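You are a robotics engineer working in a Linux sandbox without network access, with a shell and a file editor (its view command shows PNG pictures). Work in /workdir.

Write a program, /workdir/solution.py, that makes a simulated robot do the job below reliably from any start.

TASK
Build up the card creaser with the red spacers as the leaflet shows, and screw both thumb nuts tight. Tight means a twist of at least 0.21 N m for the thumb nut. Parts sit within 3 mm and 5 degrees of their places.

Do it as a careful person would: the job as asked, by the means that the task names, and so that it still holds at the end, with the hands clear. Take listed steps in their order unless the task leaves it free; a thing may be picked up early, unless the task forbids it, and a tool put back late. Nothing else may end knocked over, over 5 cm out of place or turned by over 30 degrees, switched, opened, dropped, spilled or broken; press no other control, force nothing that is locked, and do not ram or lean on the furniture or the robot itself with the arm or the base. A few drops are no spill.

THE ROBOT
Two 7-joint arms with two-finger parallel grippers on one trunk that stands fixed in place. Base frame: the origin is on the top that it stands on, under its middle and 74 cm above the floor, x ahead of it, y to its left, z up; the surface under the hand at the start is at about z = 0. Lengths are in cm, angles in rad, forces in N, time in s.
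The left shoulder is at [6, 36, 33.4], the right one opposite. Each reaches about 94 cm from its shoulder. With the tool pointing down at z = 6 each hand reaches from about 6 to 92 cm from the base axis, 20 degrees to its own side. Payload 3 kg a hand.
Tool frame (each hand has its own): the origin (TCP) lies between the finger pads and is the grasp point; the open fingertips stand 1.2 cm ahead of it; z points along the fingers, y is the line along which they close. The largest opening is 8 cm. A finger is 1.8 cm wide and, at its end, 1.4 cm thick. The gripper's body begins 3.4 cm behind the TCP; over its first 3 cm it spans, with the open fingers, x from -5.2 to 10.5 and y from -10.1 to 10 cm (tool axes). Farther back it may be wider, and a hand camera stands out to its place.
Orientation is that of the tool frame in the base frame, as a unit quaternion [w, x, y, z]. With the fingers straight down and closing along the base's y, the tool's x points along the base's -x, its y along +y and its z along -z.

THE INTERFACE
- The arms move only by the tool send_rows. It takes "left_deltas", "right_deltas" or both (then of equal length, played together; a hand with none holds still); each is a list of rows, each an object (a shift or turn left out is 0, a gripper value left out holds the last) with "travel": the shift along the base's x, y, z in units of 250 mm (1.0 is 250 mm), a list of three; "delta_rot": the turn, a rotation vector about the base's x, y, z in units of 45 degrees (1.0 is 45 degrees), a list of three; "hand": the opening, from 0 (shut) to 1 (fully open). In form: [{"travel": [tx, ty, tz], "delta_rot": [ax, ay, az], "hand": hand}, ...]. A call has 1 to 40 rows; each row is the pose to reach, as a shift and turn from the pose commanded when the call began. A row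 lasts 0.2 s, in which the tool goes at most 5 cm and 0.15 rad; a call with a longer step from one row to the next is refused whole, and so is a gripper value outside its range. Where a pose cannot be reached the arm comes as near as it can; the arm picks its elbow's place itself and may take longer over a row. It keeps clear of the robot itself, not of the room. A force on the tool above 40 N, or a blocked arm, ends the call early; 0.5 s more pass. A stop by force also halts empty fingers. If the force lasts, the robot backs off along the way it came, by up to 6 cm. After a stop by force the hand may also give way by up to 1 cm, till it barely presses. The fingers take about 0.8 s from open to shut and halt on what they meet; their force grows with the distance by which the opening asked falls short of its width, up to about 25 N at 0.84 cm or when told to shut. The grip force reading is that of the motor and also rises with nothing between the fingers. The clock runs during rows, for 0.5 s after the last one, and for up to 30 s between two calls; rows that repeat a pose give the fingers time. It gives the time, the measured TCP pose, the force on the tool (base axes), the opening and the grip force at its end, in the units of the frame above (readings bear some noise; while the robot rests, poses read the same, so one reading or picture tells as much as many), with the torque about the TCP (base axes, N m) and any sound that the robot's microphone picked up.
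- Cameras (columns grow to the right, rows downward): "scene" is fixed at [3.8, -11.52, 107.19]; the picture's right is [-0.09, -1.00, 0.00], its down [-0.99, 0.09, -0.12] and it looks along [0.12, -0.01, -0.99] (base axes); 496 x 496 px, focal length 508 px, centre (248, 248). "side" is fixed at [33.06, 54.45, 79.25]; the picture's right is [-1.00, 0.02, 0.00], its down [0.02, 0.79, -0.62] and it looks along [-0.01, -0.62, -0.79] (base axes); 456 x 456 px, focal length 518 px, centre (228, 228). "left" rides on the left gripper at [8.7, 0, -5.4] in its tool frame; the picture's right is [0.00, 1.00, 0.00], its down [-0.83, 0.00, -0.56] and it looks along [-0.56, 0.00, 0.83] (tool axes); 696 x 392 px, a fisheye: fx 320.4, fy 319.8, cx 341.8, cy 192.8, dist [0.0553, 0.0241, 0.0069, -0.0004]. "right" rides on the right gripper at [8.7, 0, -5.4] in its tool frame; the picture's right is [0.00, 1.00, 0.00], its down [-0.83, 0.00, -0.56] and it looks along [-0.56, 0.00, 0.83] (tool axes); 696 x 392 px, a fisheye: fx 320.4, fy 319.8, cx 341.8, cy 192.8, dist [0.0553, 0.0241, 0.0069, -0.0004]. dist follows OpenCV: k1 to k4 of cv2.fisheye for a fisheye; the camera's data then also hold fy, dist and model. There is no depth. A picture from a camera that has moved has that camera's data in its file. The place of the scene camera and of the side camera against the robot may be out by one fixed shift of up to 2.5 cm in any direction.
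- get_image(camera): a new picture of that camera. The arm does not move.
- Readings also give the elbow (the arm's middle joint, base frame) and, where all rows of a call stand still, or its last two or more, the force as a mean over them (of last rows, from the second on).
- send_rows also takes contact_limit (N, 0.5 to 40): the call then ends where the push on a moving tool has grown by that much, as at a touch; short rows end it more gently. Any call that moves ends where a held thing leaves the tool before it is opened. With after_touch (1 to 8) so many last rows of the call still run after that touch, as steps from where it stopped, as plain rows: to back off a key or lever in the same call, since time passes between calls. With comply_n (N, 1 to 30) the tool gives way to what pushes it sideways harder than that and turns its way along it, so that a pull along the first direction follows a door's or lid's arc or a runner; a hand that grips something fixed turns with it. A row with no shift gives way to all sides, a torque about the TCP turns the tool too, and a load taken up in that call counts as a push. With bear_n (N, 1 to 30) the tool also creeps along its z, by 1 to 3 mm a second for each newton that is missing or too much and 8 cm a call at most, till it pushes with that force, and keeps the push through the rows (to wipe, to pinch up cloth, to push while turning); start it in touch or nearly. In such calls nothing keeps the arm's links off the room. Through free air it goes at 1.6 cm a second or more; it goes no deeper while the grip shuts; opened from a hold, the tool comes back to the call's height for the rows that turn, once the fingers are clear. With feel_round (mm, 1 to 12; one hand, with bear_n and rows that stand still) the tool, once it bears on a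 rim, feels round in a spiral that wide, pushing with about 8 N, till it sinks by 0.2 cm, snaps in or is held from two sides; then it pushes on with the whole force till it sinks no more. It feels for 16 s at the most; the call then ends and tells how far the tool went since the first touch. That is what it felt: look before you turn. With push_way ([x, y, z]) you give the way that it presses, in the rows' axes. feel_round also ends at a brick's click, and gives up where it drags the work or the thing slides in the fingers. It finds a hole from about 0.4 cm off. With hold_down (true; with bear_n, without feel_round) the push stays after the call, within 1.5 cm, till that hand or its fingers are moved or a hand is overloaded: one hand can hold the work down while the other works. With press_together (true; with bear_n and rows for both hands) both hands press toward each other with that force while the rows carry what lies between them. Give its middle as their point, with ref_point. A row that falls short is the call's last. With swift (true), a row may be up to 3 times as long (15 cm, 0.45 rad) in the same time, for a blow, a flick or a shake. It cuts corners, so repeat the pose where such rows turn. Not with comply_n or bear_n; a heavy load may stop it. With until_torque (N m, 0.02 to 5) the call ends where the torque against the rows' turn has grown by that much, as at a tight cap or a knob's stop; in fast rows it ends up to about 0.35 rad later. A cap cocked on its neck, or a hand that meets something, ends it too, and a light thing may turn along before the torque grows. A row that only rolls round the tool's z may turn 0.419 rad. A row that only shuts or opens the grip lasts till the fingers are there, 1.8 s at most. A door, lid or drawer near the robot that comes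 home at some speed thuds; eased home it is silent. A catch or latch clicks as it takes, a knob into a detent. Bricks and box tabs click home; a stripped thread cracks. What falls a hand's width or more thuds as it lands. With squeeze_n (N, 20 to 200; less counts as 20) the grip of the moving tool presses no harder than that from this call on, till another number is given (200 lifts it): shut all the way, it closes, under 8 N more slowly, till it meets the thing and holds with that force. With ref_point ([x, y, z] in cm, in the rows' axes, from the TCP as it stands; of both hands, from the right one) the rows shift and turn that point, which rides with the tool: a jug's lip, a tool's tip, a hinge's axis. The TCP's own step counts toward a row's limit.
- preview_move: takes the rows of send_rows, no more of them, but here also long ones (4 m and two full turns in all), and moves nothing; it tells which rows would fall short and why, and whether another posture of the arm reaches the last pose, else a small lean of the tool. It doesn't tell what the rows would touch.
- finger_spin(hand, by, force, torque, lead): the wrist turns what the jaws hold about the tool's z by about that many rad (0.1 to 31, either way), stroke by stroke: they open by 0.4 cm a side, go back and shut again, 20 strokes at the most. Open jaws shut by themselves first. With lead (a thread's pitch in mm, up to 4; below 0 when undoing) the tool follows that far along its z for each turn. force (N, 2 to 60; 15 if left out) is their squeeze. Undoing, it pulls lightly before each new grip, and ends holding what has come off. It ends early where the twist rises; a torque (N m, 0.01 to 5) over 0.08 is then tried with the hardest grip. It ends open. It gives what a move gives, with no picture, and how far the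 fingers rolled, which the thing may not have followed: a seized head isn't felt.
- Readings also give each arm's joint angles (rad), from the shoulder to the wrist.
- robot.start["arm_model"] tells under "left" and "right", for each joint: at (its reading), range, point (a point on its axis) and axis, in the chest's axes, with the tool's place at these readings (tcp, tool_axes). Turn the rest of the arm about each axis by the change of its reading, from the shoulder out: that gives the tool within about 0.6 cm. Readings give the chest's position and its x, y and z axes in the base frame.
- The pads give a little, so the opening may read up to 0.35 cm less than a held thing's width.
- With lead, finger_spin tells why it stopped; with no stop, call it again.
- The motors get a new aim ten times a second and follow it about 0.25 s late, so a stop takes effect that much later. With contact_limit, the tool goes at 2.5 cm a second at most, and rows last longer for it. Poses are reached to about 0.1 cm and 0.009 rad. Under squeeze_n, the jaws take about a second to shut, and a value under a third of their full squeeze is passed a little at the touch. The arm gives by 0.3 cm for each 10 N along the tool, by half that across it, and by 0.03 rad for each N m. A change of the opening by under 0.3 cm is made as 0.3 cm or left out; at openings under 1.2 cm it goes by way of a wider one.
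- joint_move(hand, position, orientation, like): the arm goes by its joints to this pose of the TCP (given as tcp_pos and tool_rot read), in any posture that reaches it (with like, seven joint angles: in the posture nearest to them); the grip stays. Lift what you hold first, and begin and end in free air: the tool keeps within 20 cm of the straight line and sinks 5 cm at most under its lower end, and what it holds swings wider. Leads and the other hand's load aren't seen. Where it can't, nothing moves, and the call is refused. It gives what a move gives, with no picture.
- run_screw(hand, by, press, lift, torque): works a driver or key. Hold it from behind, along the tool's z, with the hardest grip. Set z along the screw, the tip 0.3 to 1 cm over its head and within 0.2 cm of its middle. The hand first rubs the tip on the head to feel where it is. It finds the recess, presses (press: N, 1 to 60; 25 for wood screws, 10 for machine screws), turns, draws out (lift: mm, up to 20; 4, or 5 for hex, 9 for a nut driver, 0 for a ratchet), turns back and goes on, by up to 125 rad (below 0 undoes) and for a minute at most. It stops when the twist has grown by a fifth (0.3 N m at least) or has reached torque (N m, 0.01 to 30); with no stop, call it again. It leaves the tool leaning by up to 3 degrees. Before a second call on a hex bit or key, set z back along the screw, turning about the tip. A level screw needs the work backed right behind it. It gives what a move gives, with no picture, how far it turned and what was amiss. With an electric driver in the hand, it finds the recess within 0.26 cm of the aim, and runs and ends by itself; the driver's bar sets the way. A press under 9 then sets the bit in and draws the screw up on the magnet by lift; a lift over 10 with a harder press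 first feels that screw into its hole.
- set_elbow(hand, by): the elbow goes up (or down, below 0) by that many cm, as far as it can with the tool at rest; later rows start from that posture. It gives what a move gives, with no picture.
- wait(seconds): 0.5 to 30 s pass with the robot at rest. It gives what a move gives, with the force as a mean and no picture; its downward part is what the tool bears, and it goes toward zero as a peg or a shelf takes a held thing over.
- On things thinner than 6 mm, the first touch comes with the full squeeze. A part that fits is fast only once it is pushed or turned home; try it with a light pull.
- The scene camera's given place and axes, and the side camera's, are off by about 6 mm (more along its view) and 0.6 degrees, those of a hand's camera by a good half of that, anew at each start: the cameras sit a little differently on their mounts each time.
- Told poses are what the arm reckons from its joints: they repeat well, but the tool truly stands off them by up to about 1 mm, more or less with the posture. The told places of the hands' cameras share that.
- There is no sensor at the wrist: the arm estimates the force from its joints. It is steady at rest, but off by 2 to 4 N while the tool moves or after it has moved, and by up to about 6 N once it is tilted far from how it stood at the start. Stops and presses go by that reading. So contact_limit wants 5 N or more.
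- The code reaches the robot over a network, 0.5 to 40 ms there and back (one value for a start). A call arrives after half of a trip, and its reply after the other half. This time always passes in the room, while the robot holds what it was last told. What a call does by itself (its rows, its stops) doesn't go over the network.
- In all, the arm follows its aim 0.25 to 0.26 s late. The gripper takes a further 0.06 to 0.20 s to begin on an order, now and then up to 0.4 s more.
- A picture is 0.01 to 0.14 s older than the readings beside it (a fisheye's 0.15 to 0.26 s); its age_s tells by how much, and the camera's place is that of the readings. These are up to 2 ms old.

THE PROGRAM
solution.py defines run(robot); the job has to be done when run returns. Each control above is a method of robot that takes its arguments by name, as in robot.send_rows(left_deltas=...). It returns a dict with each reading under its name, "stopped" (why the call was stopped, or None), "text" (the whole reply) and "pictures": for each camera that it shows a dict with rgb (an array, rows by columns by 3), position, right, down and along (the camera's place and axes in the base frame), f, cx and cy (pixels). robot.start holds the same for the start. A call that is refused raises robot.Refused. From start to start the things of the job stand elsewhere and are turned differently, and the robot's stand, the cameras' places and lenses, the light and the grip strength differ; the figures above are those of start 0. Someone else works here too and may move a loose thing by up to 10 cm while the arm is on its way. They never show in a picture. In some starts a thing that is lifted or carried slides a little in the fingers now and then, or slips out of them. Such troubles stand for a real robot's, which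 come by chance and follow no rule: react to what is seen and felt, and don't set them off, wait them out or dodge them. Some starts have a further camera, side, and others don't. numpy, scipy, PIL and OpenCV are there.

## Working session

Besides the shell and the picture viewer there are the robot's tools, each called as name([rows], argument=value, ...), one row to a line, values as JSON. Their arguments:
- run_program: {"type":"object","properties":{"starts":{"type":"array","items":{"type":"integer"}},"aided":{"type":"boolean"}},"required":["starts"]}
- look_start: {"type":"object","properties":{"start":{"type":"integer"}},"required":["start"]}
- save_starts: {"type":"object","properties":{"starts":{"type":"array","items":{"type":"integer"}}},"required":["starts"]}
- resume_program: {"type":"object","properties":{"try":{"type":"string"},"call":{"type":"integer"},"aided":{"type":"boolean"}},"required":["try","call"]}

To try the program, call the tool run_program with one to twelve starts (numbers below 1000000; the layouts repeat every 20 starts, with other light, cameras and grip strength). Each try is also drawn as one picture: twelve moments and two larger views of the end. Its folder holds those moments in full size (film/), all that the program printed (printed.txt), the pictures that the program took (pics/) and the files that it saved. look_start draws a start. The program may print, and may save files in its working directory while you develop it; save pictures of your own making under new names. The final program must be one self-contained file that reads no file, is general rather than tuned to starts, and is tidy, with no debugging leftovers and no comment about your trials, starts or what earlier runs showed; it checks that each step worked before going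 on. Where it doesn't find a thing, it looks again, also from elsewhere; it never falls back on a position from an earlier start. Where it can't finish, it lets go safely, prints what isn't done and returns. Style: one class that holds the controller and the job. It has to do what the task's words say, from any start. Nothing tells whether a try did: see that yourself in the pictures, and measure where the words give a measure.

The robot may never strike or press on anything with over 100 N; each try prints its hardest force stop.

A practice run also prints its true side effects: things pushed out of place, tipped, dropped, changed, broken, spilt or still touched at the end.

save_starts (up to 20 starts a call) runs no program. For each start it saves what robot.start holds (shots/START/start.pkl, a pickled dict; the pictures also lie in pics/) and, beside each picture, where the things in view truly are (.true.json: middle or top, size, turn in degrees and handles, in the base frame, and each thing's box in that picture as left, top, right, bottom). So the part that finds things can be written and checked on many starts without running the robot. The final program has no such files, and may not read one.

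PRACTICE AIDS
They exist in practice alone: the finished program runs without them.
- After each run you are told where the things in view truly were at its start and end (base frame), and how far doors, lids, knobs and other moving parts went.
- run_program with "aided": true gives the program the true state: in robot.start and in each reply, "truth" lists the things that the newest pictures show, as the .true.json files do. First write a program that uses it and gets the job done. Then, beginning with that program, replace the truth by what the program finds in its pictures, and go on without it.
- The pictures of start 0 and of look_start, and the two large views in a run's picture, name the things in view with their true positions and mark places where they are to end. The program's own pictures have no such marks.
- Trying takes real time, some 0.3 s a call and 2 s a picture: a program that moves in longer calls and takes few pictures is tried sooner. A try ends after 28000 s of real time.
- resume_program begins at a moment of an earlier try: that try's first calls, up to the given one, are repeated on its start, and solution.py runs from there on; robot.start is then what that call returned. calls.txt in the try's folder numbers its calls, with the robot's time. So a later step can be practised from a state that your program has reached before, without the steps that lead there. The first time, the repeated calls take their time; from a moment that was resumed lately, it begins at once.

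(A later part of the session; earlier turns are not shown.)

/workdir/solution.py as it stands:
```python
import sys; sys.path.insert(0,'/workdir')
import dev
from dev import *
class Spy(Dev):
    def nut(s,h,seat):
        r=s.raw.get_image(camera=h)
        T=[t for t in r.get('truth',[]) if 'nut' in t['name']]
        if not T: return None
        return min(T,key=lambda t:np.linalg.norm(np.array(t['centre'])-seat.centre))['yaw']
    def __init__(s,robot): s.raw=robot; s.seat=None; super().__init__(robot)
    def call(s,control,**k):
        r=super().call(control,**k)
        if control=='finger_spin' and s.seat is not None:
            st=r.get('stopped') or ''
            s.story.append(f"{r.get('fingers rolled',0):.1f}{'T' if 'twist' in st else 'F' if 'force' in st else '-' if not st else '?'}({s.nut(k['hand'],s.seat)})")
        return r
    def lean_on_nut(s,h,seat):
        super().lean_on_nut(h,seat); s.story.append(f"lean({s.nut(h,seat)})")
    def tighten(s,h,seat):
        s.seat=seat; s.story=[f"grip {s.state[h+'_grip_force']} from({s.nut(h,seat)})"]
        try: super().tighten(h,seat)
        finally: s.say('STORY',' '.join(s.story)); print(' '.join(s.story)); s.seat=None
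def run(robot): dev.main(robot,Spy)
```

run_program(starts=[60,154,137,156,183,75,97,152], aided=true)

```text
start 60: the program ran to its end; ended at 1113 s after 627 calls; force stops 0; side effects: none; picture: runs/046_start60/film.png
truly, at the start (base frame, cm): steel collar middle [15.7, 0.8, 0.6], turned 99.0 degrees; creasing wheel middle [17.5, 22.4, 0.8], turned 59.0 degrees; long spacer middle [38.2, 26.4, 2.4], turned -80.0 degrees; creasing wheel middle [32.6, 14.7, 0.8], turned -110.0 degrees; steel collar middle [33.4, -7.4, 0.6], turned 88.0 degrees; steel collar middle [25.2, 13.5, 0.6], turned 100.0 degrees; rubber roller middle [40.4, -9.9, 0.8], turned -103.0 degrees; long spacer middle [29.6, -45.7, 2.4], turned 34.0 degrees; rubber roller middle [30.6, -14.4, 0.8], turned 89.0 degrees; steel collar middle [9.5, -24.1, 0.6], turned -140.0 degrees; shaft bridge middle [35.4, -23.8, 0.5], turned 29.0 degrees; thumb nut middle [13.7, -14.2, 0.9], turned -8.0 degrees; thumb nut middle [33.0, -36.5, 0.9], turned -2.0 degrees; creaser leaflet middle [57.3, -10.5, 13.3], turned -90.0 degrees; short spacer middle [25.0, -35.0, 1.6], turned -90.0 degrees
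truly, at the end (base frame, cm): steel collar middle [23.5, -5.9, 2.0], turned -102.0 degrees; creasing wheel middle [23.5, -0.1, 9.8], turned 75.0 degrees; long spacer middle [23.5, -0.1, 6.6], turned -80.0 degrees; creasing wheel middle [23.5, -0.2, 3.4], turned -109.0 degrees; steel collar middle [23.5, -0.1, 2.0], turned 57.0 degrees; steel collar middle [23.5, -0.1, 11.2], turned 71.0 degrees; rubber roller middle [23.5, -5.8, 9.8], turned -44.0 degrees; long spacer middle [23.5, -5.9, 6.6], turned -148.0 degrees; rubber roller middle [23.5, -5.9, 3.4], turned 105.0 degrees; steel collar middle [23.5, -5.9, 11.2], turned -163.0 degrees; shaft bridge middle [23.4, -2.9, 12.4], turned 90.0 degrees; thumb nut middle [23.5, -0.1, 13.8], turned -82.0 degrees; thumb nut middle [23.5, -5.9, 13.8], turned -62.0 degrees
grip 20.0 from(-38.0) 17.8-(23.0) 14.2T(-79.0) lean(-82.0) 0.4T(-82.0)
grip 20.2 from(-18.0) 17.8-(42.0) 14.4T(-60.0) lean(-62.0) 0.0T(-62.0)
[617] The creaser is built and both nuts are tight.
real 925 s

start 154: the program ran to its end; ended at 1395 s after 735 calls; force stops 0; side effects: none; picture: runs/046_start154/film.png
truly, at the start (base frame, cm): steel collar middle [21.3, -26.9, 0.6], turned 158.0 degrees; creasing wheel middle [24.3, 4.5, 0.8], turned -173.0 degrees; long spacer middle [43.0, 11.3, 2.4], turned 13.0 degrees; creasing wheel middle [31.2, 27.9, 0.8], turned -84.0 degrees; steel collar middle [33.8, -37.0, 0.6], turned 173.0 degrees; steel collar middle [12.2, -21.1, 0.6], turned 70.0 degrees; rubber roller middle [24.2, -34.9, 0.8], turned 44.0 degrees; long spacer middle [35.9, -29.6, 2.4], turned -125.0 degrees; rubber roller middle [36.2, -6.6, 0.8], turned 119.0 degrees; steel collar middle [4.6, -15.5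, 0.6], turned -50.0 degrees; shaft bridge middle [33.8, -45.0, 0.5], turned -133.0 degrees; thumb nut middle [29.6, 15.0, 0.9], turned 92.0 degrees; thumb nut middle [11.7, -5.2, 0.9], turned -159.0 degrees; creaser leaflet middle [57.8, -13.7, 13.3], turned -92.0 degrees; short spacer middle [25.0, -45.0, 1.6], turned -90.0 degrees
truly, at the end (base frame, cm): steel collar middle [23.5, -15.8, 11.2], turned 8.0 degrees; creasing wheel middle [23.5, -10.1, 3.4], turned -173.0 degrees; long spacer middle [23.5, -15.8, 6.6], turned -2.0 degrees; creasing wheel middle [23.5, -10.1, 9.8], turned -129.0 degrees; steel collar middle [23.5, -15.8, 2.0], turned -71.0 degrees; steel collar middle [23.5, -10.1, 2.0], turned 19.0 degrees; rubber roller middle [23.5, -15.9, 9.8], turned 28.0 degrees; long spacer middle [23.5, -10.1, 6.6], turned -109.0 degrees; rubber roller middle [23.5, -15.9, 3.4], turned 135.0 degrees; steel collar middle [23.5, -10.2, 11.2], turned 71.0 degrees; shaft bridge middle [23.4, -13.0, 12.4], turned -90.0 degrees; thumb nut middle [23.5, -10.2, 13.8], turned -28.0 degrees; thumb nut middle [23.5, -15.9, 13.8], turned 139.0 degrees
grip 21.3 from(16.0) 18.0-(66.0) 14.0T(-23.0) lean(-27.0) 3.1T(-28.0)
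[637] Setback: the nut is not between the fingers.
grip 21.3 from(-174.0) 18.0-(-130.0) 13.6T(145.0) lean(142.0) 4.4-(140.0) lean(139.0) 0.0T(139.0)
[723] The creaser is built and both nuts are tight.
real 1168 s

start 137: the program ran to its end; ended at 1248 s after 669 calls; force stops 0; side effects: none; picture: runs/046_start137/film.png
truly, at the start (base frame, cm): steel collar middle [29.7, 9.7, 0.6], turned -66.0 degrees; creasing wheel middle [11.9, -10.0, 0.8], turned 84.0 degrees; long spacer middle [20.6, 14.6, 2.4], turned 45.0 degrees; creasing wheel middle [34.6, 18.5, 0.8], turned 124.0 degrees; steel collar middle [31.6, -15.2, 0.6], turned -82.0 degrees; steel collar middle [36.2, -24.1, 0.6], turned 118.0 degrees; rubber roller middle [35.1, -46.8, 0.8], turned 178.0 degrees; long spacer middle [41.1, -18.2, 2.4], turned -58.0 degrees; rubber roller middle [34.3, 1.6, 0.8], turned 150.0 degrees; steel collar middle [37.3, 11.1, 0.6], turned -91.0 degrees; shaft bridge middle [8.1, 10.3, 0.5], turned 104.0 degrees; thumb nut middle [41.8, -12.2, 0.9], turned -120.0 degrees; thumb nut middle [3.5, -10.7, 0.9], turned 110.0 degrees; creaser leaflet middle [56.4, -5.1, 13.3], turned -91.0 degrees; short spacer middle [25.0, -35.0, 1.6], turned -90.0 degrees
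truly, at the end (base frame, cm): steel collar middle [23.5, -0.2, 2.0], turned -80.0 degrees; creasing wheel middle [23.5, -0.1, 9.8], turned -15.0 degrees; long spacer middle [23.5, -0.1, 6.6], turned 31.0 degrees; creasing wheel middle [23.5, -0.2, 3.4], turned 124.0 degrees; steel collar middle [23.5, -5.9, 2.0], turned -106.0 degrees; steel collar middle [23.5, -5.9, 11.2], turned 134.0 degrees; rubber roller middle [23.5, -5.9, 9.8], turned -77.0 degrees; long spacer middle [23.5, -5.9, 6.6], turned 2.0 degrees; rubber roller middle [23.5, -5.8, 3.4], turned -179.0 degrees; steel collar middle [23.5, -0.2, 11.2], turned -136.0 degrees; shaft bridge middle [23.5, -3.0, 12.4], turned 90.0 degrees; thumb nut middle [23.5, -0.1, 13.8], turned -136.0 degrees; thumb nut middle [23.5, -5.8, 13.8], turned -144.0 degrees
[113] Setback: the collar slipped out of the fingers.
[314] Setback: the wheel slipped out of the fingers.
[484] Setback: the bridge is no longer where it was.
grip 21.8 from(-90.0) 17.1-(9.0) 14.9T(-134.0) lean(-136.0) 0.0T(-136.0)
grip 22.0 from(-100.0) 17.8-(-41.0) 14.5T(-143.0) lean(-144.0) 0.4T(-144.0)
[659] The creaser is built and both nuts are tight.
real 1077 s

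start 156: the program ran to its end; ended at 1053 s after 568 calls; force stops 0; side effects: none; picture: runs/046_start156/film.png
truly, at the start (base frame, cm): steel collar middle [11.4, 22.4, 0.6], turned -65.0 degrees; creasing wheel middle [40.7, 17.9, 0.8], turned -73.0 degrees; long spacer middle [20.4, 26.4, 2.4], turned -163.0 degrees; creasing wheel middle [31.3, 22.0, 0.8], turned -84.0 degrees; steel collar middle [41.6, -14.0, 0.6], turned 32.0 degrees; steel collar middle [39.4, -6.7, 0.6], turned -105.0 degrees; rubber roller middle [25.2, -21.4, 0.8], turned -138.0 degrees; long spacer middle [32.3, -26.1, 2.4], turned 89.0 degrees; rubber roller middle [12.6, -4.3, 0.8], turned -56.0 degrees; steel collar middle [27.2, 10.3, 0.6], turned 153.0 degrees; shaft bridge middle [8.6, -12.3, 0.5], turned 10.0 degrees; thumb nut middle [35.9, -13.9, 0.9], turned 34.0 degrees; thumb nut middle [34.0, -19.4, 0.9], turned 98.0 degrees; creaser leaflet middle [57.9, 1.6, 13.3], turned -96.0 degrees
truly, at the end (base frame, cm): steel collar middle [23.5, -5.8, 11.2], turned -19.0 degrees; creasing wheel middle [23.5, -0.1, 9.8], turned -118.0 degrees; long spacer middle [23.5, -5.9, 6.6], turned 61.0 degrees; creasing wheel middle [23.5, -0.2, 3.4], turned -101.0 degrees; steel collar middle [23.5, -0.1, 11.2], turned 107.0 degrees; steel collar middle [23.5, -5.9, 2.0], turned -40.0 degrees; rubber roller middle [23.5, -5.9, 9.8], turned -124.0 degrees; long spacer middle [23.5, -0.2, 6.6], turned 105.0 degrees; rubber roller middle [23.5, -5.9, 3.4], turned 4.0 degrees; steel collar middle [23.5, -0.1, 2.0], turned 134.0 degrees; shaft bridge middle [23.5, -3.0, 12.4], turned -90.0 degrees; thumb nut middle [23.5, -0.1, 13.8], turned -58.0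 degrees; thumb nut middle [23.5, -5.8, 13.8], turned 20.0 degrees
grip 23.1 from(-10.0) 17.8-(50.0) 14.2T(-50.0) lean(-58.0) 0.0T(-58.0)
grip 23.3 from(67.0) 17.8-(126.0) 14.0T(26.0) lean(20.0) 0.0T(20.0)
[558] The creaser is built and both nuts are tight.
real 872 s

start 183: the program ran to its end; ended at 1654 s after 931 calls; force stops 0; side effects: none; picture: runs/046_start183/film.png
truly, at the start (base frame, cm): steel collar middle [41.3, 19.4, 0.6], turned -127.0 degrees; creasing wheel middle [27.6, 32.1, 0.8], turned 101.0 degrees; long spacer middle [36.0, 33.4, 2.4], turned -144.0 degrees; creasing wheel middle [7.7, 13.4, 0.8], turned 117.0 degrees; steel collar middle [30.7, 15.4, 0.6], turned 135.0 degrees; steel collar middle [12.9, 6.1, 0.6], turned -104.0 degrees; rubber roller middle [41.7, -9.9, 0.8], turned -161.0 degrees; long spacer middle [31.6, -24.6, 2.4], turned -59.0 degrees; rubber roller middle [42.8, -22.6, 0.8], turned -51.0 degrees; steel collar middle [32.1, -11.8, 0.6], turned 39.0 degrees; shaft bridge middle [42.1, 1.7, 0.5], turned -63.0 degrees; thumb nut middle [28.6, -1.9, 0.9], turned -93.0 degrees; thumb nut middle [31.5, 23.9, 0.9], turned 13.0 degrees; creaser leaflet middle [58.7, 12.9, 13.3], turned -92.0 degrees; short spacer middle [25.0, 39.0, 1.6], turned -90.0 degrees
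truly, at the end (base frame, cm): steel collar middle [23.5, 9.8, 11.2], turned -75.0 degrees; creasing wheel middle [23.5, 9.8, 9.8], turned 166.0 degrees; long spacer middle [23.5, 4.2, 6.6], turned -173.0 degrees; creasing wheel middle [23.5, 9.9, 3.4], turned -108.0 degrees; steel collar middle [23.5, 9.8, 2.0], turned 45.0 degrees; steel collar middle [23.5, 4.1, 2.0], turned 127.0 degrees; rubber roller middle [23.5, 4.1, 3.4], turned -140.0 degrees; long spacer middle [23.5, 9.8, 6.6], turned -30.0 degrees; rubber roller middle [23.5, 4.2, 9.8], turned -51.0 degrees; steel collar middle [23.5, 4.2, 11.2], turned 42.0 degrees; shaft bridge middle [23.5, 7.0, 12.4], turned -90.0 degrees; thumb nut middle [23.5, 4.1, 13.8], turned -108.0 degrees; thumb nut middle [23.5, 9.8, 13.8], turned -92.0 degrees
[106] Setback: the collar is not between the fingers.
[404] Setback: the wheel slipped out of the fingers.
grip 27.0 from(-47.0) 17.1-(53.0) 14.7T(-91.0) lean(-92.0) 0.0T(-92.0)
[652] Setback: the nut slipped out of the fingers.
[696] Setback: the nut slides over the thread, so it is upside down.
[727] Setback: the nut slipped out of the fingers.
[807] Setback: the nut slides over the thread, so it is upside down.
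grip 27.1 from(-60.0) 17.8-(0.0) 14.0T(-100.0) lean(-108.0) 0.0T(-108.0)
[921] The creaser is built and both nuts are tight.
real 1447 s

start 75: the program ran to its end; ended at 1249 s after 694 calls; force stops 0; side effects: none; picture: runs/046_start75/film.png
truly, at the start (base frame, cm): steel collar middle [32.5, -13.2, 0.6], turned 74.0 degrees; creasing wheel middle [20.1, 39.2, 0.8], turned -106.0 degrees; long spacer middle [15.5, 21.0, 2.4], turned 144.0 degrees; creasing wheel middle [31.7, 34.0, 0.8], turned 111.0 degrees; steel collar middle [43.4, -6.0, 0.6], turned -71.0 degrees; steel collar middle [35.0, -5.0, 0.6], turned -62.0 degrees; rubber roller middle [11.8, -18.5, 0.8], turned -30.0 degrees; long spacer middle [26.4, -28.0, 2.4], turned 52.0 degrees; rubber roller middle [42.0, -28.9, 0.8], turned 104.0 degrees; steel collar middle [26.5, -22.0, 0.6], turned -175.0 degrees; shaft bridge middle [13.6, 2.7, 0.5], turned 65.0 degrees; thumb nut middle [31.3, 7.8, 0.9], turned 178.0 degrees; thumb nut middle [36.0, 3.1, 0.9], turned -165.0 degrees; creaser leaflet middle [58.6, -11.1, 13.3], turned -87.0 degrees
truly, at the end (base frame, cm): steel collar middle [23.5, -5.9, 2.0], turned 79.0 degrees; creasing wheel middle [23.5, -0.1, 9.8], turned -166.0 degrees; long spacer middle [23.5, -5.8, 6.6], turned 78.0 degrees; creasing wheel middle [23.5, -0.2, 3.4], turned 36.0 degrees; steel collar middle [23.5, -0.1, 11.2], turned 5.0 degrees; steel collar middle [23.5, -0.2, 2.0], turned -93.0 degrees; rubber roller middle [23.5, -5.9, 9.8], turned -75.0 degrees; long spacer middle [23.5, -0.2, 6.6], turned 51.0 degrees; rubber roller middle [23.5, -5.8, 3.4], turned 47.0 degrees; steel collar middle [23.5, -5.9, 11.2], turned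 -160.0 degrees; shaft bridge middle [23.5, -3.0, 12.4], turned -90.0 degrees; thumb nut middle [23.5, -0.1, 13.8], turned 78.0 degrees; thumb nut middle [23.5, -5.8, 13.8], turned 125.0 degrees
[245] Setback: the spacer slipped out of the fingers.
grip 45.4 from(133.0) 17.1-(-126.0) 14.9T(92.0) lean(78.0) 0.0T(78.0)
grip 44.5 from(180.0) 18.0-(-131.0) 14.0T(141.0) lean(125.0) 0.4T(125.0)
[684] The creaser is built and both nuts are tight.
real 1067 s

start 97: the program ran to its end; ended at 1082 s after 589 calls; force stops 0; side effects: none; picture: runs/046_start97/film.png
truly, at the start (base frame, cm): steel collar middle [29.7, 9.7, 0.6], turned -66.0 degrees; creasing wheel middle [11.9, -10.0, 0.8], turned 84.0 degrees; long spacer middle [20.6, 14.6, 2.4], turned 45.0 degrees; creasing wheel middle [34.6, 18.5, 0.8], turned 124.0 degrees; steel collar middle [31.6, -15.2, 0.6], turned -82.0 degrees; steel collar middle [36.2, -24.1, 0.6], turned 118.0 degrees; rubber roller middle [35.1, -46.8, 0.8], turned 178.0 degrees; long spacer middle [41.1, -18.2, 2.4], turned -58.0 degrees; rubber roller middle [34.3, 1.6, 0.8], turned 150.0 degrees; steel collar middle [37.3, 11.1, 0.6], turned -91.0 degrees; shaft bridge middle [8.1, 10.3, 0.5], turned 104.0 degrees; thumb nut middle [41.8, -12.2, 0.9], turned -120.0 degrees; thumb nut middle [3.5, -10.7, 0.9], turned 110.0 degrees; creaser leaflet middle [56.4, -5.1, 13.3], turned -91.0 degrees
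truly, at the end (base frame, cm): steel collar middle [23.5, -0.2, 2.0], turned -74.0 degrees; creasing wheel middle [23.5, -0.1, 9.8], turned 9.0 degrees; long spacer middle [23.5, -0.1, 6.6], turned 42.0 degrees; creasing wheel middle [23.5, -0.1, 3.4], turned 124.0 degrees; steel collar middle [23.5, -5.9, 2.0], turned -7.0 degrees; steel collar middle [23.5, -5.8, 11.2], turned 148.0 degrees; rubber roller middle [23.5, -5.8, 9.8], turned -75.0 degrees; long spacer middle [23.5, -5.8, 6.6], turned -119.0 degrees; rubber roller middle [23.5, -5.8, 3.4], turned -180.0 degrees; steel collar middle [23.5, -0.2, 11.2], turned -135.0 degrees; shaft bridge middle [23.5, -3.0, 12.4], turned -90.0 degrees; thumb nut middle [23.5, -0.2, 13.8], turned -145.0 degrees; thumb nut middle [23.5, -5.8, 13.8], turned -156.0 degrees
grip 43.7 from(-90.0) 17.1-(10.0) 15.0T(-137.0) lean(-145.0) 0.5T(-145.0)
grip 44.2 from(-100.0) 17.8-(-39.0) 14.4T(-140.0) lean(-156.0) 0.0T(-156.0)
[579] The creaser is built and both nuts are tight.
real 920 s

start 152: the program ran to its end; ended at 1116 s after 583 calls; force stops 0; side effects: none; picture: runs/046_start152/film.png
truly, at the start (base frame, cm): steel collar middle [20.4, 13.6, 0.6], turned -108.0 degrees; creasing wheel middle [45.2, 28.6, 0.8], turned 157.0 degrees; long spacer middle [34.2, 37.7, 2.4], turned -20.0 degrees; creasing wheel middle [28.5, 17.9, 0.8], turned 143.0 degrees; steel collar middle [39.8, 8.3, 0.6], turned 57.0 degrees; steel collar middle [19.3, -38.5, 0.6], turned 30.0 degrees; rubber roller middle [31.4, -16.3, 0.8], turned -139.0 degrees; long spacer middle [31.1, -26.8, 2.4], turned -49.0 degrees; rubber roller middle [20.6, -22.7, 0.8], turned 123.0 degrees; steel collar middle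 [31.5, -4.7, 0.6], turned 155.0 degrees; shaft bridge middle [40.5, -0.6, 0.5], turned -76.0 degrees; thumb nut middle [11.9, 3.1, 0.9], turned -150.0 degrees; thumb nut middle [16.7, -11.1, 0.9], turned 98.0 degrees; creaser leaflet middle [58.7, -2.5, 13.3], turned -90.0 degrees
truly, at the end (base frame, cm): steel collar middle [23.5, -5.8, 2.0], turned -124.0 degrees; creasing wheel middle [23.5, -0.1, 9.8], turned 112.0 degrees; long spacer middle [23.5, -5.9, 6.6], turned -34.0 degrees; creasing wheel middle [23.5, -0.2, 3.4], turned 128.0 degrees; steel collar middle [23.5, -0.2, 11.2], turned 12.0 degrees; steel collar middle [23.5, -5.8, 11.2], turned -128.0 degrees; rubber roller middle [23.5, -5.8, 3.4], turned -119.0 degrees; long spacer middle [23.5, -0.2, 6.6], turned -34.0 degrees; rubber roller middle [23.5, -5.9, 9.8], turned 137.0 degrees; steel collar middle [23.5, -0.2, 2.0], turned -131.0 degrees; shaft bridge middle [23.5, -3.1, 12.4], turned -90.0 degrees; thumb nut middle [23.5, -5.9, 13.8], turned 157.0 degrees; thumb nut middle [23.5, -0.2, 13.8], turned 91.0 degrees
[374] Setback: the collar slipped out of the fingers.
grip 35.6 from(144.0) 17.8-(-155.0) 14.2T(103.0) lean(91.0) 0.0T(91.0)
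grip 35.7 from(-150.0) 18.0-(-101.0) 14.0T(170.0) lean(157.0) 0.4T(157.0)
[573] The creaser is built and both nuts are tight.
real 984 s
```

```bash
cd /workdir; cp core.py solution.py; cat src/20_vision* src/25_find*
```

```text
    # ---------------------------------------------------------------- seeing

    def look(self, hand):
        """A picture from a hand's camera, taken at rest."""
        self.call("wait", seconds=0.5)
        return self.view_of(hand, self.call("get_image", camera=hand)["pictures"][hand])

    @staticmethod
    def view_of(hand, picture):
        """A picture scaled so that the grey table comes out as 1 in every channel, with its camera."""
        image = picture["rgb"].astype(np.float32)
        pixels = image[::4, ::4].reshape(-1, 3)
        grey = pixels[(np.ptp(pixels, axis=1) < 0.22 * pixels.max(1)) & (pixels.max(1) > 0.5 * np.median(pixels))]
        axes = Rotation.from_matrix(np.transpose([picture["right"], picture["down"], picture["along"]])).as_matrix()
        return Record(hand=hand, lens=picture, image=image / np.median(grey if len(grey) else pixels + 1, 0),
                      origin=np.array(picture["position"], float), axes=axes)

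    def eye(self, view):
        """Where the camera truly was, given the measured error of its mount."""
        mount = self.mounts[view.hand]
        return view.origin + view.axes @ mount[:3], view.axes @ self.turn(mount[3:], 1.0)

    def project(self, view, points):
        origin, axes = self.eye(view)
        local, lens = (points - origin) @ axes, view.lens
        off_axis = np.hypot(local[..., 0], local[..., 1]) + 1e-9
        angle = np.minimum(np.arctan2(off_axis, local[..., 2]), 1.5)
        scale = angle * np.polyval([*lens["dist"][::-1], 1], angle * angle) / off_axis
        return local[..., :2] * scale[..., None] * [lens["f"], lens["fy"]] + [lens["cx"], lens["cy"]]

    @staticmethod
    def sample(image, pixels):
        return cv2.remap(image, pixels.astype(np.float32), None, cv2.INTER_LINEAR, borderMode=cv2.BORDER_REPLICATE)

    @staticmethod
    def inside(view, pixels, margin=3):
        return np.all((pixels > margin) & (pixels < np.array(view.image.shape[1::-1]) - 1 - margin), axis=-1)

    @staticmethod
    def likeness(image, colour):
        """How well each pixel has a colour, from 0 to 1. Steel is grey, so it goes by brightness."""
        red, green, blue = np.moveaxis(image, -1, 0)
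        light = (red + green + blue) / 3 + 0.1
        tint = (np.maximum(np.maximum(red, green), blue) - np.minimum(np.minimum(red, green), blue)) / light
        if colour == "steel":
            return np.clip(np.log(light) + 0.7, 0, 1.2)
        if colour == "grey":
            return np.clip(2.5 - 7 * tint, 0, 1)
        if colour == "black":
            return np.clip(3.5 - 5 * light, 0, 1) * np.clip(2.5 - 7 * tint, 0, 1)
        excess, full = {"yellow": (np.minimum(red - blue, 1.6 * (green - blue)), 0.7), "red": (red - 1.6 * green, 0.5),
                        "blue": (blue - red, 0.7), "green": (np.minimum(green - red, 2 * (green - blue)), 0.3)}[colour]
        return np.clip(1.5 * excess / light / full - 0.3, 0, 1)

    @staticmethod
    def ring_edges(centre, radius, faces=((0, 1), (0, 1)), count=36):
        """A level circle: points, tangents, and the normals of the two faces that meet there (outward, upward)."""
        angles = np.arange(count) * 2 * np.pi / count
        outward = np.c_[np.cos(angles), np.sin(angles), np.zeros(count)]
        normals = [out * outward + up * UP for out, up in faces]
        return np.hstack([centre + radius * outward, np.cross(UP, outward), *normals])

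    @staticmethod
    def box_edges(half_x, half_y, height):
        """The long edges of a box's top and foot, in the same form."""
        edges = []
        for outward, along in [((1, 0, 0), (0, 1, 0)), ((0, 1, 0), (1, 0, 0))]:
            for side in (1, -1):
                size = np.array([half_x, half_y, 0])
                for share in np.linspace(-0.88, 0.88, int(1.5 * size @ along) + 6):
                    point = size * (side * np.array(outward) + share * np.array(along))
                    edges += [[*point + level * height / 2 * UP, *along, *level * UP, *side * np.array(outward)]
                              for level in (1, -1)]
        return np.array(edges)

    def outline(self, kind):
        """The edges of a part or of the base about its middle, and how much each counts where it is no silhouette."""
        if kind == "base":
            rim = self.box_edges(*PLATE)
            marks = [([DOT.x, y, PLATE[2] / 2], DOT.radius) for y in (SHAFT_Y, -SHAFT_Y)]
            marks += [([0, y, SCREW.z - PLATE[2] / 2], SCREW.radius) for y in (SCREW.y, -SCREW.y)]
            groups = [(rim[rim[:, 2] > 0], 0)] + [(self.ring_edges(*mark, count=14), 1) for mark in marks]
        elif kind == "bridge":
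            shape = KINDS[kind]
            groups = [(self.box_edges(shape.reach, shape.radius, shape.height), CREASE)]
            groups += [(self.ring_edges([x, 0, shape.height / 2], shape.bore, count=14), 1)
                       for x in (SHAFT_Y, -SHAFT_Y)]
        else:
            half = np.array(PROFILES[kind])
            corners = np.vstack([half, half[::-1] * [1, -1]])
            normals = (np.roll(corners, -1, 0) - corners)[:, ::-1] * [-1, 1]
            groups = [(self.ring_edges(z * UP, radius, (normals[k - 1], normals[k]), 48 if radius > 1 else 24), CREASE)
                      for k, (radius, z) in enumerate(corners)]
            for z in np.linspace(-0.75, 0.75, int(5 * half[-1, 1])) * half[-1, 1]:
                wall = self.ring_edges(z * UP, half[-1, 0], ((1, 0), (1, 0)), 72)
                outward, sideways = wall[:, 6:9], wall[:, 3:6] * np.tan(np.pi / 72)
                groups.append((np.c_[wall[:, :3], np.tile(UP, (72, 1)), outward + sideways, outward - sideways], 0))
        edges = np.vstack([np.c_[edges, np.full(len(edges), counts)] for edges, counts in groups])
        return Record(kind=kind, edges=edges)

    def visible_edges(self, outline, eye):
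        """The points of an outline that the body itself does not hide from an eye, and how much each counts."""
        edges = outline.edges
        facing = [np.sum((eye - edges[:, :3]) * edges[:, k:k + 3], 1) > 0 for k in (6, 9)]
        counts = np.where(facing[0] ^ facing[1], 1, (facing[0] & facing[1]) * edges[:, 12])
        edges, counts = edges[counts > 0], counts[counts > 0]
        if outline.kind in PROFILES:
            rays = eye - edges[:, :3]
            rays /= np.linalg.norm(rays, axis=1, keepdims=True)
            points = edges[:, None, :3] + np.geomspace(0.08, 5, 14)[:, None] * rays[:, None]
            radius, z = np.hypot(points[..., 0], points[..., 1]), np.abs(points[..., 2])
            radii, levels = np.transpose(PROFILES[outline.kind])
            inner = np.interp(z, levels[:2], radii[:2])
            outer = np.interp(z, levels[:1:-1], radii[:1:-1])
            free = ~np.any((z < levels[1] - 0.01) & (radius > inner + 0.01) & (radius < outer - 0.01), 1)
            edges, counts = edges[free], counts[free]
        return edges, counts

    def match_edges(self, view, outline, centre, axes, reach):
        """Seeks the picture's edge across each visible point of an outline, within some pixels."""
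        edges, counts = self.visible_edges(outline, (self.eye(view)[0] - centre) @ axes)
        pixels = self.project(view, edges[:, :3] @ axes.T + centre)
        along = self.project(view, (edges[:, :3] + 0.01 * edges[:, 3:6]) @ axes.T + centre) - pixels
        along /= np.linalg.norm(along, axis=1, keepdims=True) + 1e-12
        across = along[:, ::-1] * [-1, 1]
        offsets = np.arange(-round(2 * reach) - 4, round(2 * reach) + 5) / 2
        lines = pixels[:, None] + across[:, None] * offsets[:, None]
        profile = sum(self.sample(view.image, lines + along[:, None] * k) for k in (-1, 0, 1)) / 3
        contrast = np.linalg.norm(profile[:, 4:] - profile[:, :-4], axis=2)
        before, middle, after = contrast[:, :-4], contrast[:, 2:-2], contrast[:, 4:]
        worth = np.where((middle >= before) & (middle >= after), middle, 0) / (1 + (offsets[4:-4] / reach) ** 2)
        best = np.arange(len(pixels)), worth.argmax(1)
        bend = np.minimum(before[best] - 2 * middle[best] + after[best], -1e-6)
        shift = offsets[4:-4][best[1]] + np.clip(0.5 * (before[best] - after[best]) / bend, -0.5, 0.5)
        framed = self.inside(view, pixels, reach + 2)
        found = framed & (worth[best] > EDGE_CONTRAST)
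        return Record(points=edges[found, :3], pixels=(pixels + across * shift[:, None])[found], across=across[found],
                      weight=(counts * np.minimum(1, middle[best] / (3 * EDGE_CONTRAST)))[found],
                      agreement=counts ** 2 @ (found & (np.abs(shift) < 1)) / (counts ** 2 @ np.maximum(framed, 0.5)))

    def fit(self, views, part, freedom, reaches=(5, 3, 2), frame=np.eye(3), calibrate=False):
        """Moves a part until its outline lies on the pictures' edges, and gives the agreement in each picture.

        freedom tells how far it may shift along and turn about the axes of a frame. With calibrate the
        cameras' mounts are fitted along with it.
        """
        outline = self.outline(part.kind)
        spread = np.r_[freedom, calibrate * np.tile([0.4] * 3 + [0.007] * 3, 2)]
        free = spread > 0

        def placed(unknowns):
            values = np.zeros(len(spread))
            values[free] = unknowns * spread[free]
            if calibrate:
                self.mounts = dict(zip(SIDE, values[6:].reshape(2, 6)))
            return part.centre + frame @ values[:3], self.turn(frame @ values[3:6], 1.0) @ part.axes

        def misfit(unknowns, matches):
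            centre, axes = placed(unknowns)
            errors = [0.3 * unknowns]
            for view, match in zip(views, matches):
                offsets = self.project(view, match.points @ axes.T + centre) - match.pixels
                errors.append(match.weight * np.sum(offsets * match.across, 1))
            return np.concatenate(errors)

        unknowns = np.zeros(free.sum())
        for reach in reaches:
            matches = [self.match_edges(view, outline, *placed(unknowns), reach) for view in views]
            unknowns = least_squares(misfit, unknowns, args=(matches,), loss="cauchy", f_scale=reach / 5, max_nfev=8).x
        centre, axes = placed(unknowns)
        agreement = [self.match_edges(view, outline, centre, axes, 2).agreement for view in views]
        return Record(kind=part.kind, centre=centre, axes=axes, agreement=np.array(agreement))

    def colour_share(self, view, part):
        """How well a part has its colour in a picture, on its upper face or else at its middle."""
        shape = KINDS[part.kind]
        face = self.ring_edges(np.sign(part.axes[2, 2]) * shape.height / 2 * UP, 0.75 * shape.radius, count=16)[:, :3]
        points = part.centre + np.array([face, face * [0.4, 0.4, 0]]) @ part.axes.T
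        colours = self.sample(view.image, self.project(view, points))
        return self.likeness(colours, "grey" if shape.colour == "steel" else shape.colour).mean(1).max()

    def merit(self, view, part):
        """How well a picture bears a part out, by its outline and its colour."""
        agreement = self.match_edges(view, self.outline(part.kind), part.centre, part.axes, 2).agreement
        return agreement * min(1, self.colour_share(view, part) / 0.6)

    def seek(self, view, part, freedom, shifts, frame=np.eye(3)):
        """The best fit of a part in one picture, from several first guesses."""
        guesses = [Record(kind=part.kind, centre=part.centre + frame @ shift, axes=part.axes) for shift in shifts]
        fits = [self.fit([view], guess, freedom, (7, 4, 2), frame) for guess in guesses]
        best = max(fits, key=lambda fit: fit.agreement[0])
        best.merit = self.merit(view, best)
        return best

    @staticmethod
    def upright(part):
        return abs(part.axes[2, 2]) > 0.995

    @classmethod
    def levelled(cls, axes):
        """Axes that nearly stand on an end, set plumb."""
        return cls.turn(np.cross(axes[:, 2], UP * np.sign(axes[2, 2])), 1.0) @ axes

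    @classmethod
    def bearing(cls, part):
        """The heading of the bridge's length, or that in which a round part leans."""
        if part.kind == "bridge":
            return cls.heading(part.axes[:, 0])
        return 0.0 if cls.upright(part) else cls.heading(part.axes[:, 2])

    def floor(self, points):
        """The height of what lies under points: the table or the base's plate."""
        if self.base is None:
            return np.zeros(points.shape[:-1])
        local = (points[..., :2] - self.base.centre[:2]) @ self.base.axes[:2, :2]
        return PLATE[2] * np.all(np.abs(local) < PLATE[:2], axis=-1)

    def plan_view(self, view, colour, height):
        """A picture's likeness to a colour as seen from above at a height, and which cells the picture covers."""
        pixels = self.project(view, np.dstack([GRID, self.floor(GRID) + height]))
        image = self.likeness(view.image, colour)
        if colour == "green" and self.base is not None:
            corners = np.array([[x, y, z] for x in (1, -1) for y in (1, -1) for z in (0.5, -0.5)])
            for size in (PLATE + 0.1, [1.4, SCREW.y + 1.3, PLATE[2]]):
                box = self.project(view, corners * size @ self.base.axes.T + self.base.centre)
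                cv2.fillConvexPoly(image, cv2.convexHull(np.int32(box)), 0)
        return self.sample(image, pixels), self.inside(view, pixels)

    @staticmethod
    def stencil(half_length, half_width, yaw, bore=None):
        """Weights that answer to a rectangle, or to a ring with a bore, against what lies round it."""
        span = np.arange(-int(np.hypot(half_length, half_width) / CELL) - 4, 0.5) * CELL
        x, y = np.meshgrid(*[np.r_[span, -span[-2::-1]]] * 2, indexing="ij")
        if bore is None:
            beyond = np.maximum(abs(x * np.cos(yaw) + y * np.sin(yaw)) - half_length,
                                abs(y * np.cos(yaw) - x * np.sin(yaw)) - half_width)
        else:
            beyond = np.hypot(x, y) - half_length
        body, hole = beyond < -0.1, np.hypot(x, y) < (bore or 0) - 0.1
        body &= np.hypot(x, y) >= (bore or 0)
        border = (beyond > 0.1) & (beyond < 0.6)
        share = 0.35 if hole.any() else 0
        return body / body.sum() - (1 - share) * border / border.sum() - share * hole / max(1, hole.sum())

    def peaks(self, views, colour, height, stencils, threshold):
        """Where a stencil answers in two pictures at once: place and stencil's number, the most widely seen first."""
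        plans = [self.plan_view(view, colour, height) for view in views]
        scores, support = [], []
        for stencil in stencils:
            answers = np.sort([cv2.filter2D(plan, -1, stencil) * covered for plan, covered in plans], 0)
            scores.append(answers[-2:].mean(0))
            support.append(scores[-1] + 3 * answers[(len(views) - 1) // 2:].mean(0))
        best, support = np.max(scores, 0), np.max(support, 0)
        cells = zip(*np.nonzero((best > threshold) & (best == cv2.dilate(best, np.ones((11, 11))))))
        return [(GRID[cell], np.argmax([score[cell] for score in scores]))
                for cell in sorted(cells, key=lambda cell: -support[cell])]

    def find_leaflet(self, views):
        """The middle and the heading of the leaflet's foot: a long straight step from table to paper."""
        plans = [self.plan_view(view, "steel", 0) for view in views]
        step = np.r_[-np.ones(4), 0, np.ones(4)][:, None] / 4
        rises = [np.clip(cv2.filter2D(plan, -1, step), -0.1, 0.15) * covered for plan, covered in plans]
        rise = (np.sum(rises, 0) / np.maximum(2, np.sum([covered for _, covered in plans], 0))).astype(np.float32)
        span = np.arange(-LEAFLET.half_width, LEAFLET.half_width, CELL)
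        best = Record(score=0.03, foot=None)
        for yaw in np.radians(np.arange(-30, 30.1, 1)):
            line = np.zeros((len(span) + 1, len(span) + 1), np.float32)
            cells = np.rint(np.outer([-np.sin(yaw), np.cos(yaw)], span) / CELL).astype(int) + len(span) // 2
            np.add.at(line, tuple(cells), 1 / len(span))
            scores = cv2.filter2D(rise, -1, line, borderType=cv2.BORDER_CONSTANT)
            scores[GRID[..., 0] < self.base.centre[0] + 2 * PLATE[0]] = 0
            if scores.max() > best.score:
                foot = GRID[np.unravel_index(scores.argmax(), scores.shape)]
                best = Record(score=scores.max(), foot=np.r_[foot, 0], axes=self.turn(UP, yaw))
        return None if best.foot is None else best

    def on_open_table(self, point):
        """Whether a loose part could lie here: in the work area, not in the robot, a shaft or the leaflet."""
        trunk = self.trunk_balls()
        depth, along, _ = (point - self.leaflet.foot) @ self.leaflet.axes
        return (np.linalg.norm(point - self.base.centre) < WORK_RADIUS
                and np.min(np.linalg.norm(trunk[:, :3] - point, axis=1) - trunk[:, 3]) > 0
                and min(np.linalg.norm((point - self.shaft(side))[:2]) for side in (0, 1)) > 2
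                and depth < (-0.8 if abs(along) < LEAFLET.half_width + 3 else 7))

    def candidates(self, views, kind, lying=False, propped=False):
        """Parts of a kind that the pictures suggest, each with how well its outline and colour bear it out."""
        shape = KINDS[kind]
        yaws = np.arange(12) * np.pi / 12
        if lying:
            middle, level, freedom = shape.radius, 1.5 * shape.radius, [0.3, 0.3, 0, 0, 0, 0.2]
            stencils = [self.stencil(shape.height / 2 + 0.15, shape.radius, yaw) for yaw in yaws]
        elif kind == "bridge":
            middle, level, freedom = shape.height / 2, shape.height, [0.3, 0.3, 0, 0, 0, 0.2]
            stencils = [self.stencil(shape.reach, shape.radius, yaw) for yaw in yaws]
        else:
            middle, level, freedom = shape.height / 2, shape.height, [0.3, 0.3, 0, 0, 0, 0]
            stencils = [self.stencil(shape.rim, shape.rim, 0, shape.bore)]
        threshold, doubt = STEEL_DOUBTS if shape.colour == "steel" else COLOUR_DOUBTS
        if propped:
            level, freedom, threshold = level + 0.6, ANY_POSE, 0.6 * threshold
        found = []
        for place, number in self.peaks(views, shape.colour, level, stencils, threshold):
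            centre = np.r_[place, self.floor(place) + middle]
            if len(found) < (12 if propped else 24) and self.on_open_table(centre):
                headings = self.turn(UP, yaws[number] + np.arange(3 if lying else 1) * np.pi / 3)
                guesses = [Record(kind=kind, centre=centre, axes=axes)
                           for axes in headings @ self.turn([0, 1, 0], lying * np.pi / 2)]
                part = self.settle(views, self.propped_poses(guesses[0]) if propped else guesses, freedom)
                part.rank -= doubt * propped
                found.append(part)
        return [part for part in found if self.part_balls(part)[:, 2].min() > 0 and self.on_open_table(part.centre)]

    def settle(self, views, guesses, freedom):
        """The best fit from some guesses. One that is neither bad nor good is shifted and turned while that helps."""
        part, gain = self.best_of(views, guesses, freedom), 1
        while gain > 0.02 and 0.3 < part.rank < 0.7:
            changes = [((x, y, 0), 0) for x, y in [(0.6, 0), (-0.6, 0), (0, 0.6), (0, -0.6)]] + [(0, 1.0), (0, -1.0)]
            guesses = [Record(kind=part.kind, centre=part.centre + shift, axes=self.turn(UP, yaw) @ part.axes)
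                       for shift, yaw in changes]
            rival = self.best_of(views, guesses, freedom)
            gain = rival.rank - part.rank
            part = rival if gain > 0 else part
        if self.upright(part):
            part.axes = self.levelled(part.axes)
        return part

    def best_of(self, views, guesses, freedom):
        """The best fit from some guesses, with its merit in the best two pictures and its rank in most of them."""
        seeing = [view for view in views if self.inside(view, self.project(view, guesses[0].centre), 8)]
        fits = [self.fit(seeing, guess, freedom, (2.5 * KINDS[guess.kind].radius, 3, 2)) for guess in guesses]
        for part in fits:
            merits = sorted([0] * len(views) + [self.merit(view, part) for view in seeing])
            part.merit, part.rank = np.mean(merits[-2:]), np.mean(merits[-2 * len(views) // 3:] + merits[-2:])
        return max(fits, key=lambda part: part.rank)

    def propped_poses(self, part):
        """How a part might rest that lies on top of another thing, or leans on it from any side."""
        poses = [Record(kind=part.kind, centre=part.centre + 1.5 * UP, axes=part.axes)]
        for angle in np.arange(6) * np.pi / 3:
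            leant = Record(kind=part.kind, centre=part.centre * [1, 1, 0],
                           axes=self.turn([np.cos(angle), np.sin(angle), 0], 1.2 / KINDS[part.kind].reach) @ part.axes)
            leant.centre[2] = 0.45 - self.part_balls(leant)[:, 2].min()
            poses.append(leant)
        return poses

    def shaft(self, side):
        """The foot of the shaft at the yellow dot (0) or at the black dot (1)."""
        return self.base.centre + self.base.axes @ [0, SHAFT_Y * (1 - 2 * side), PLATE[2] / 2]
```

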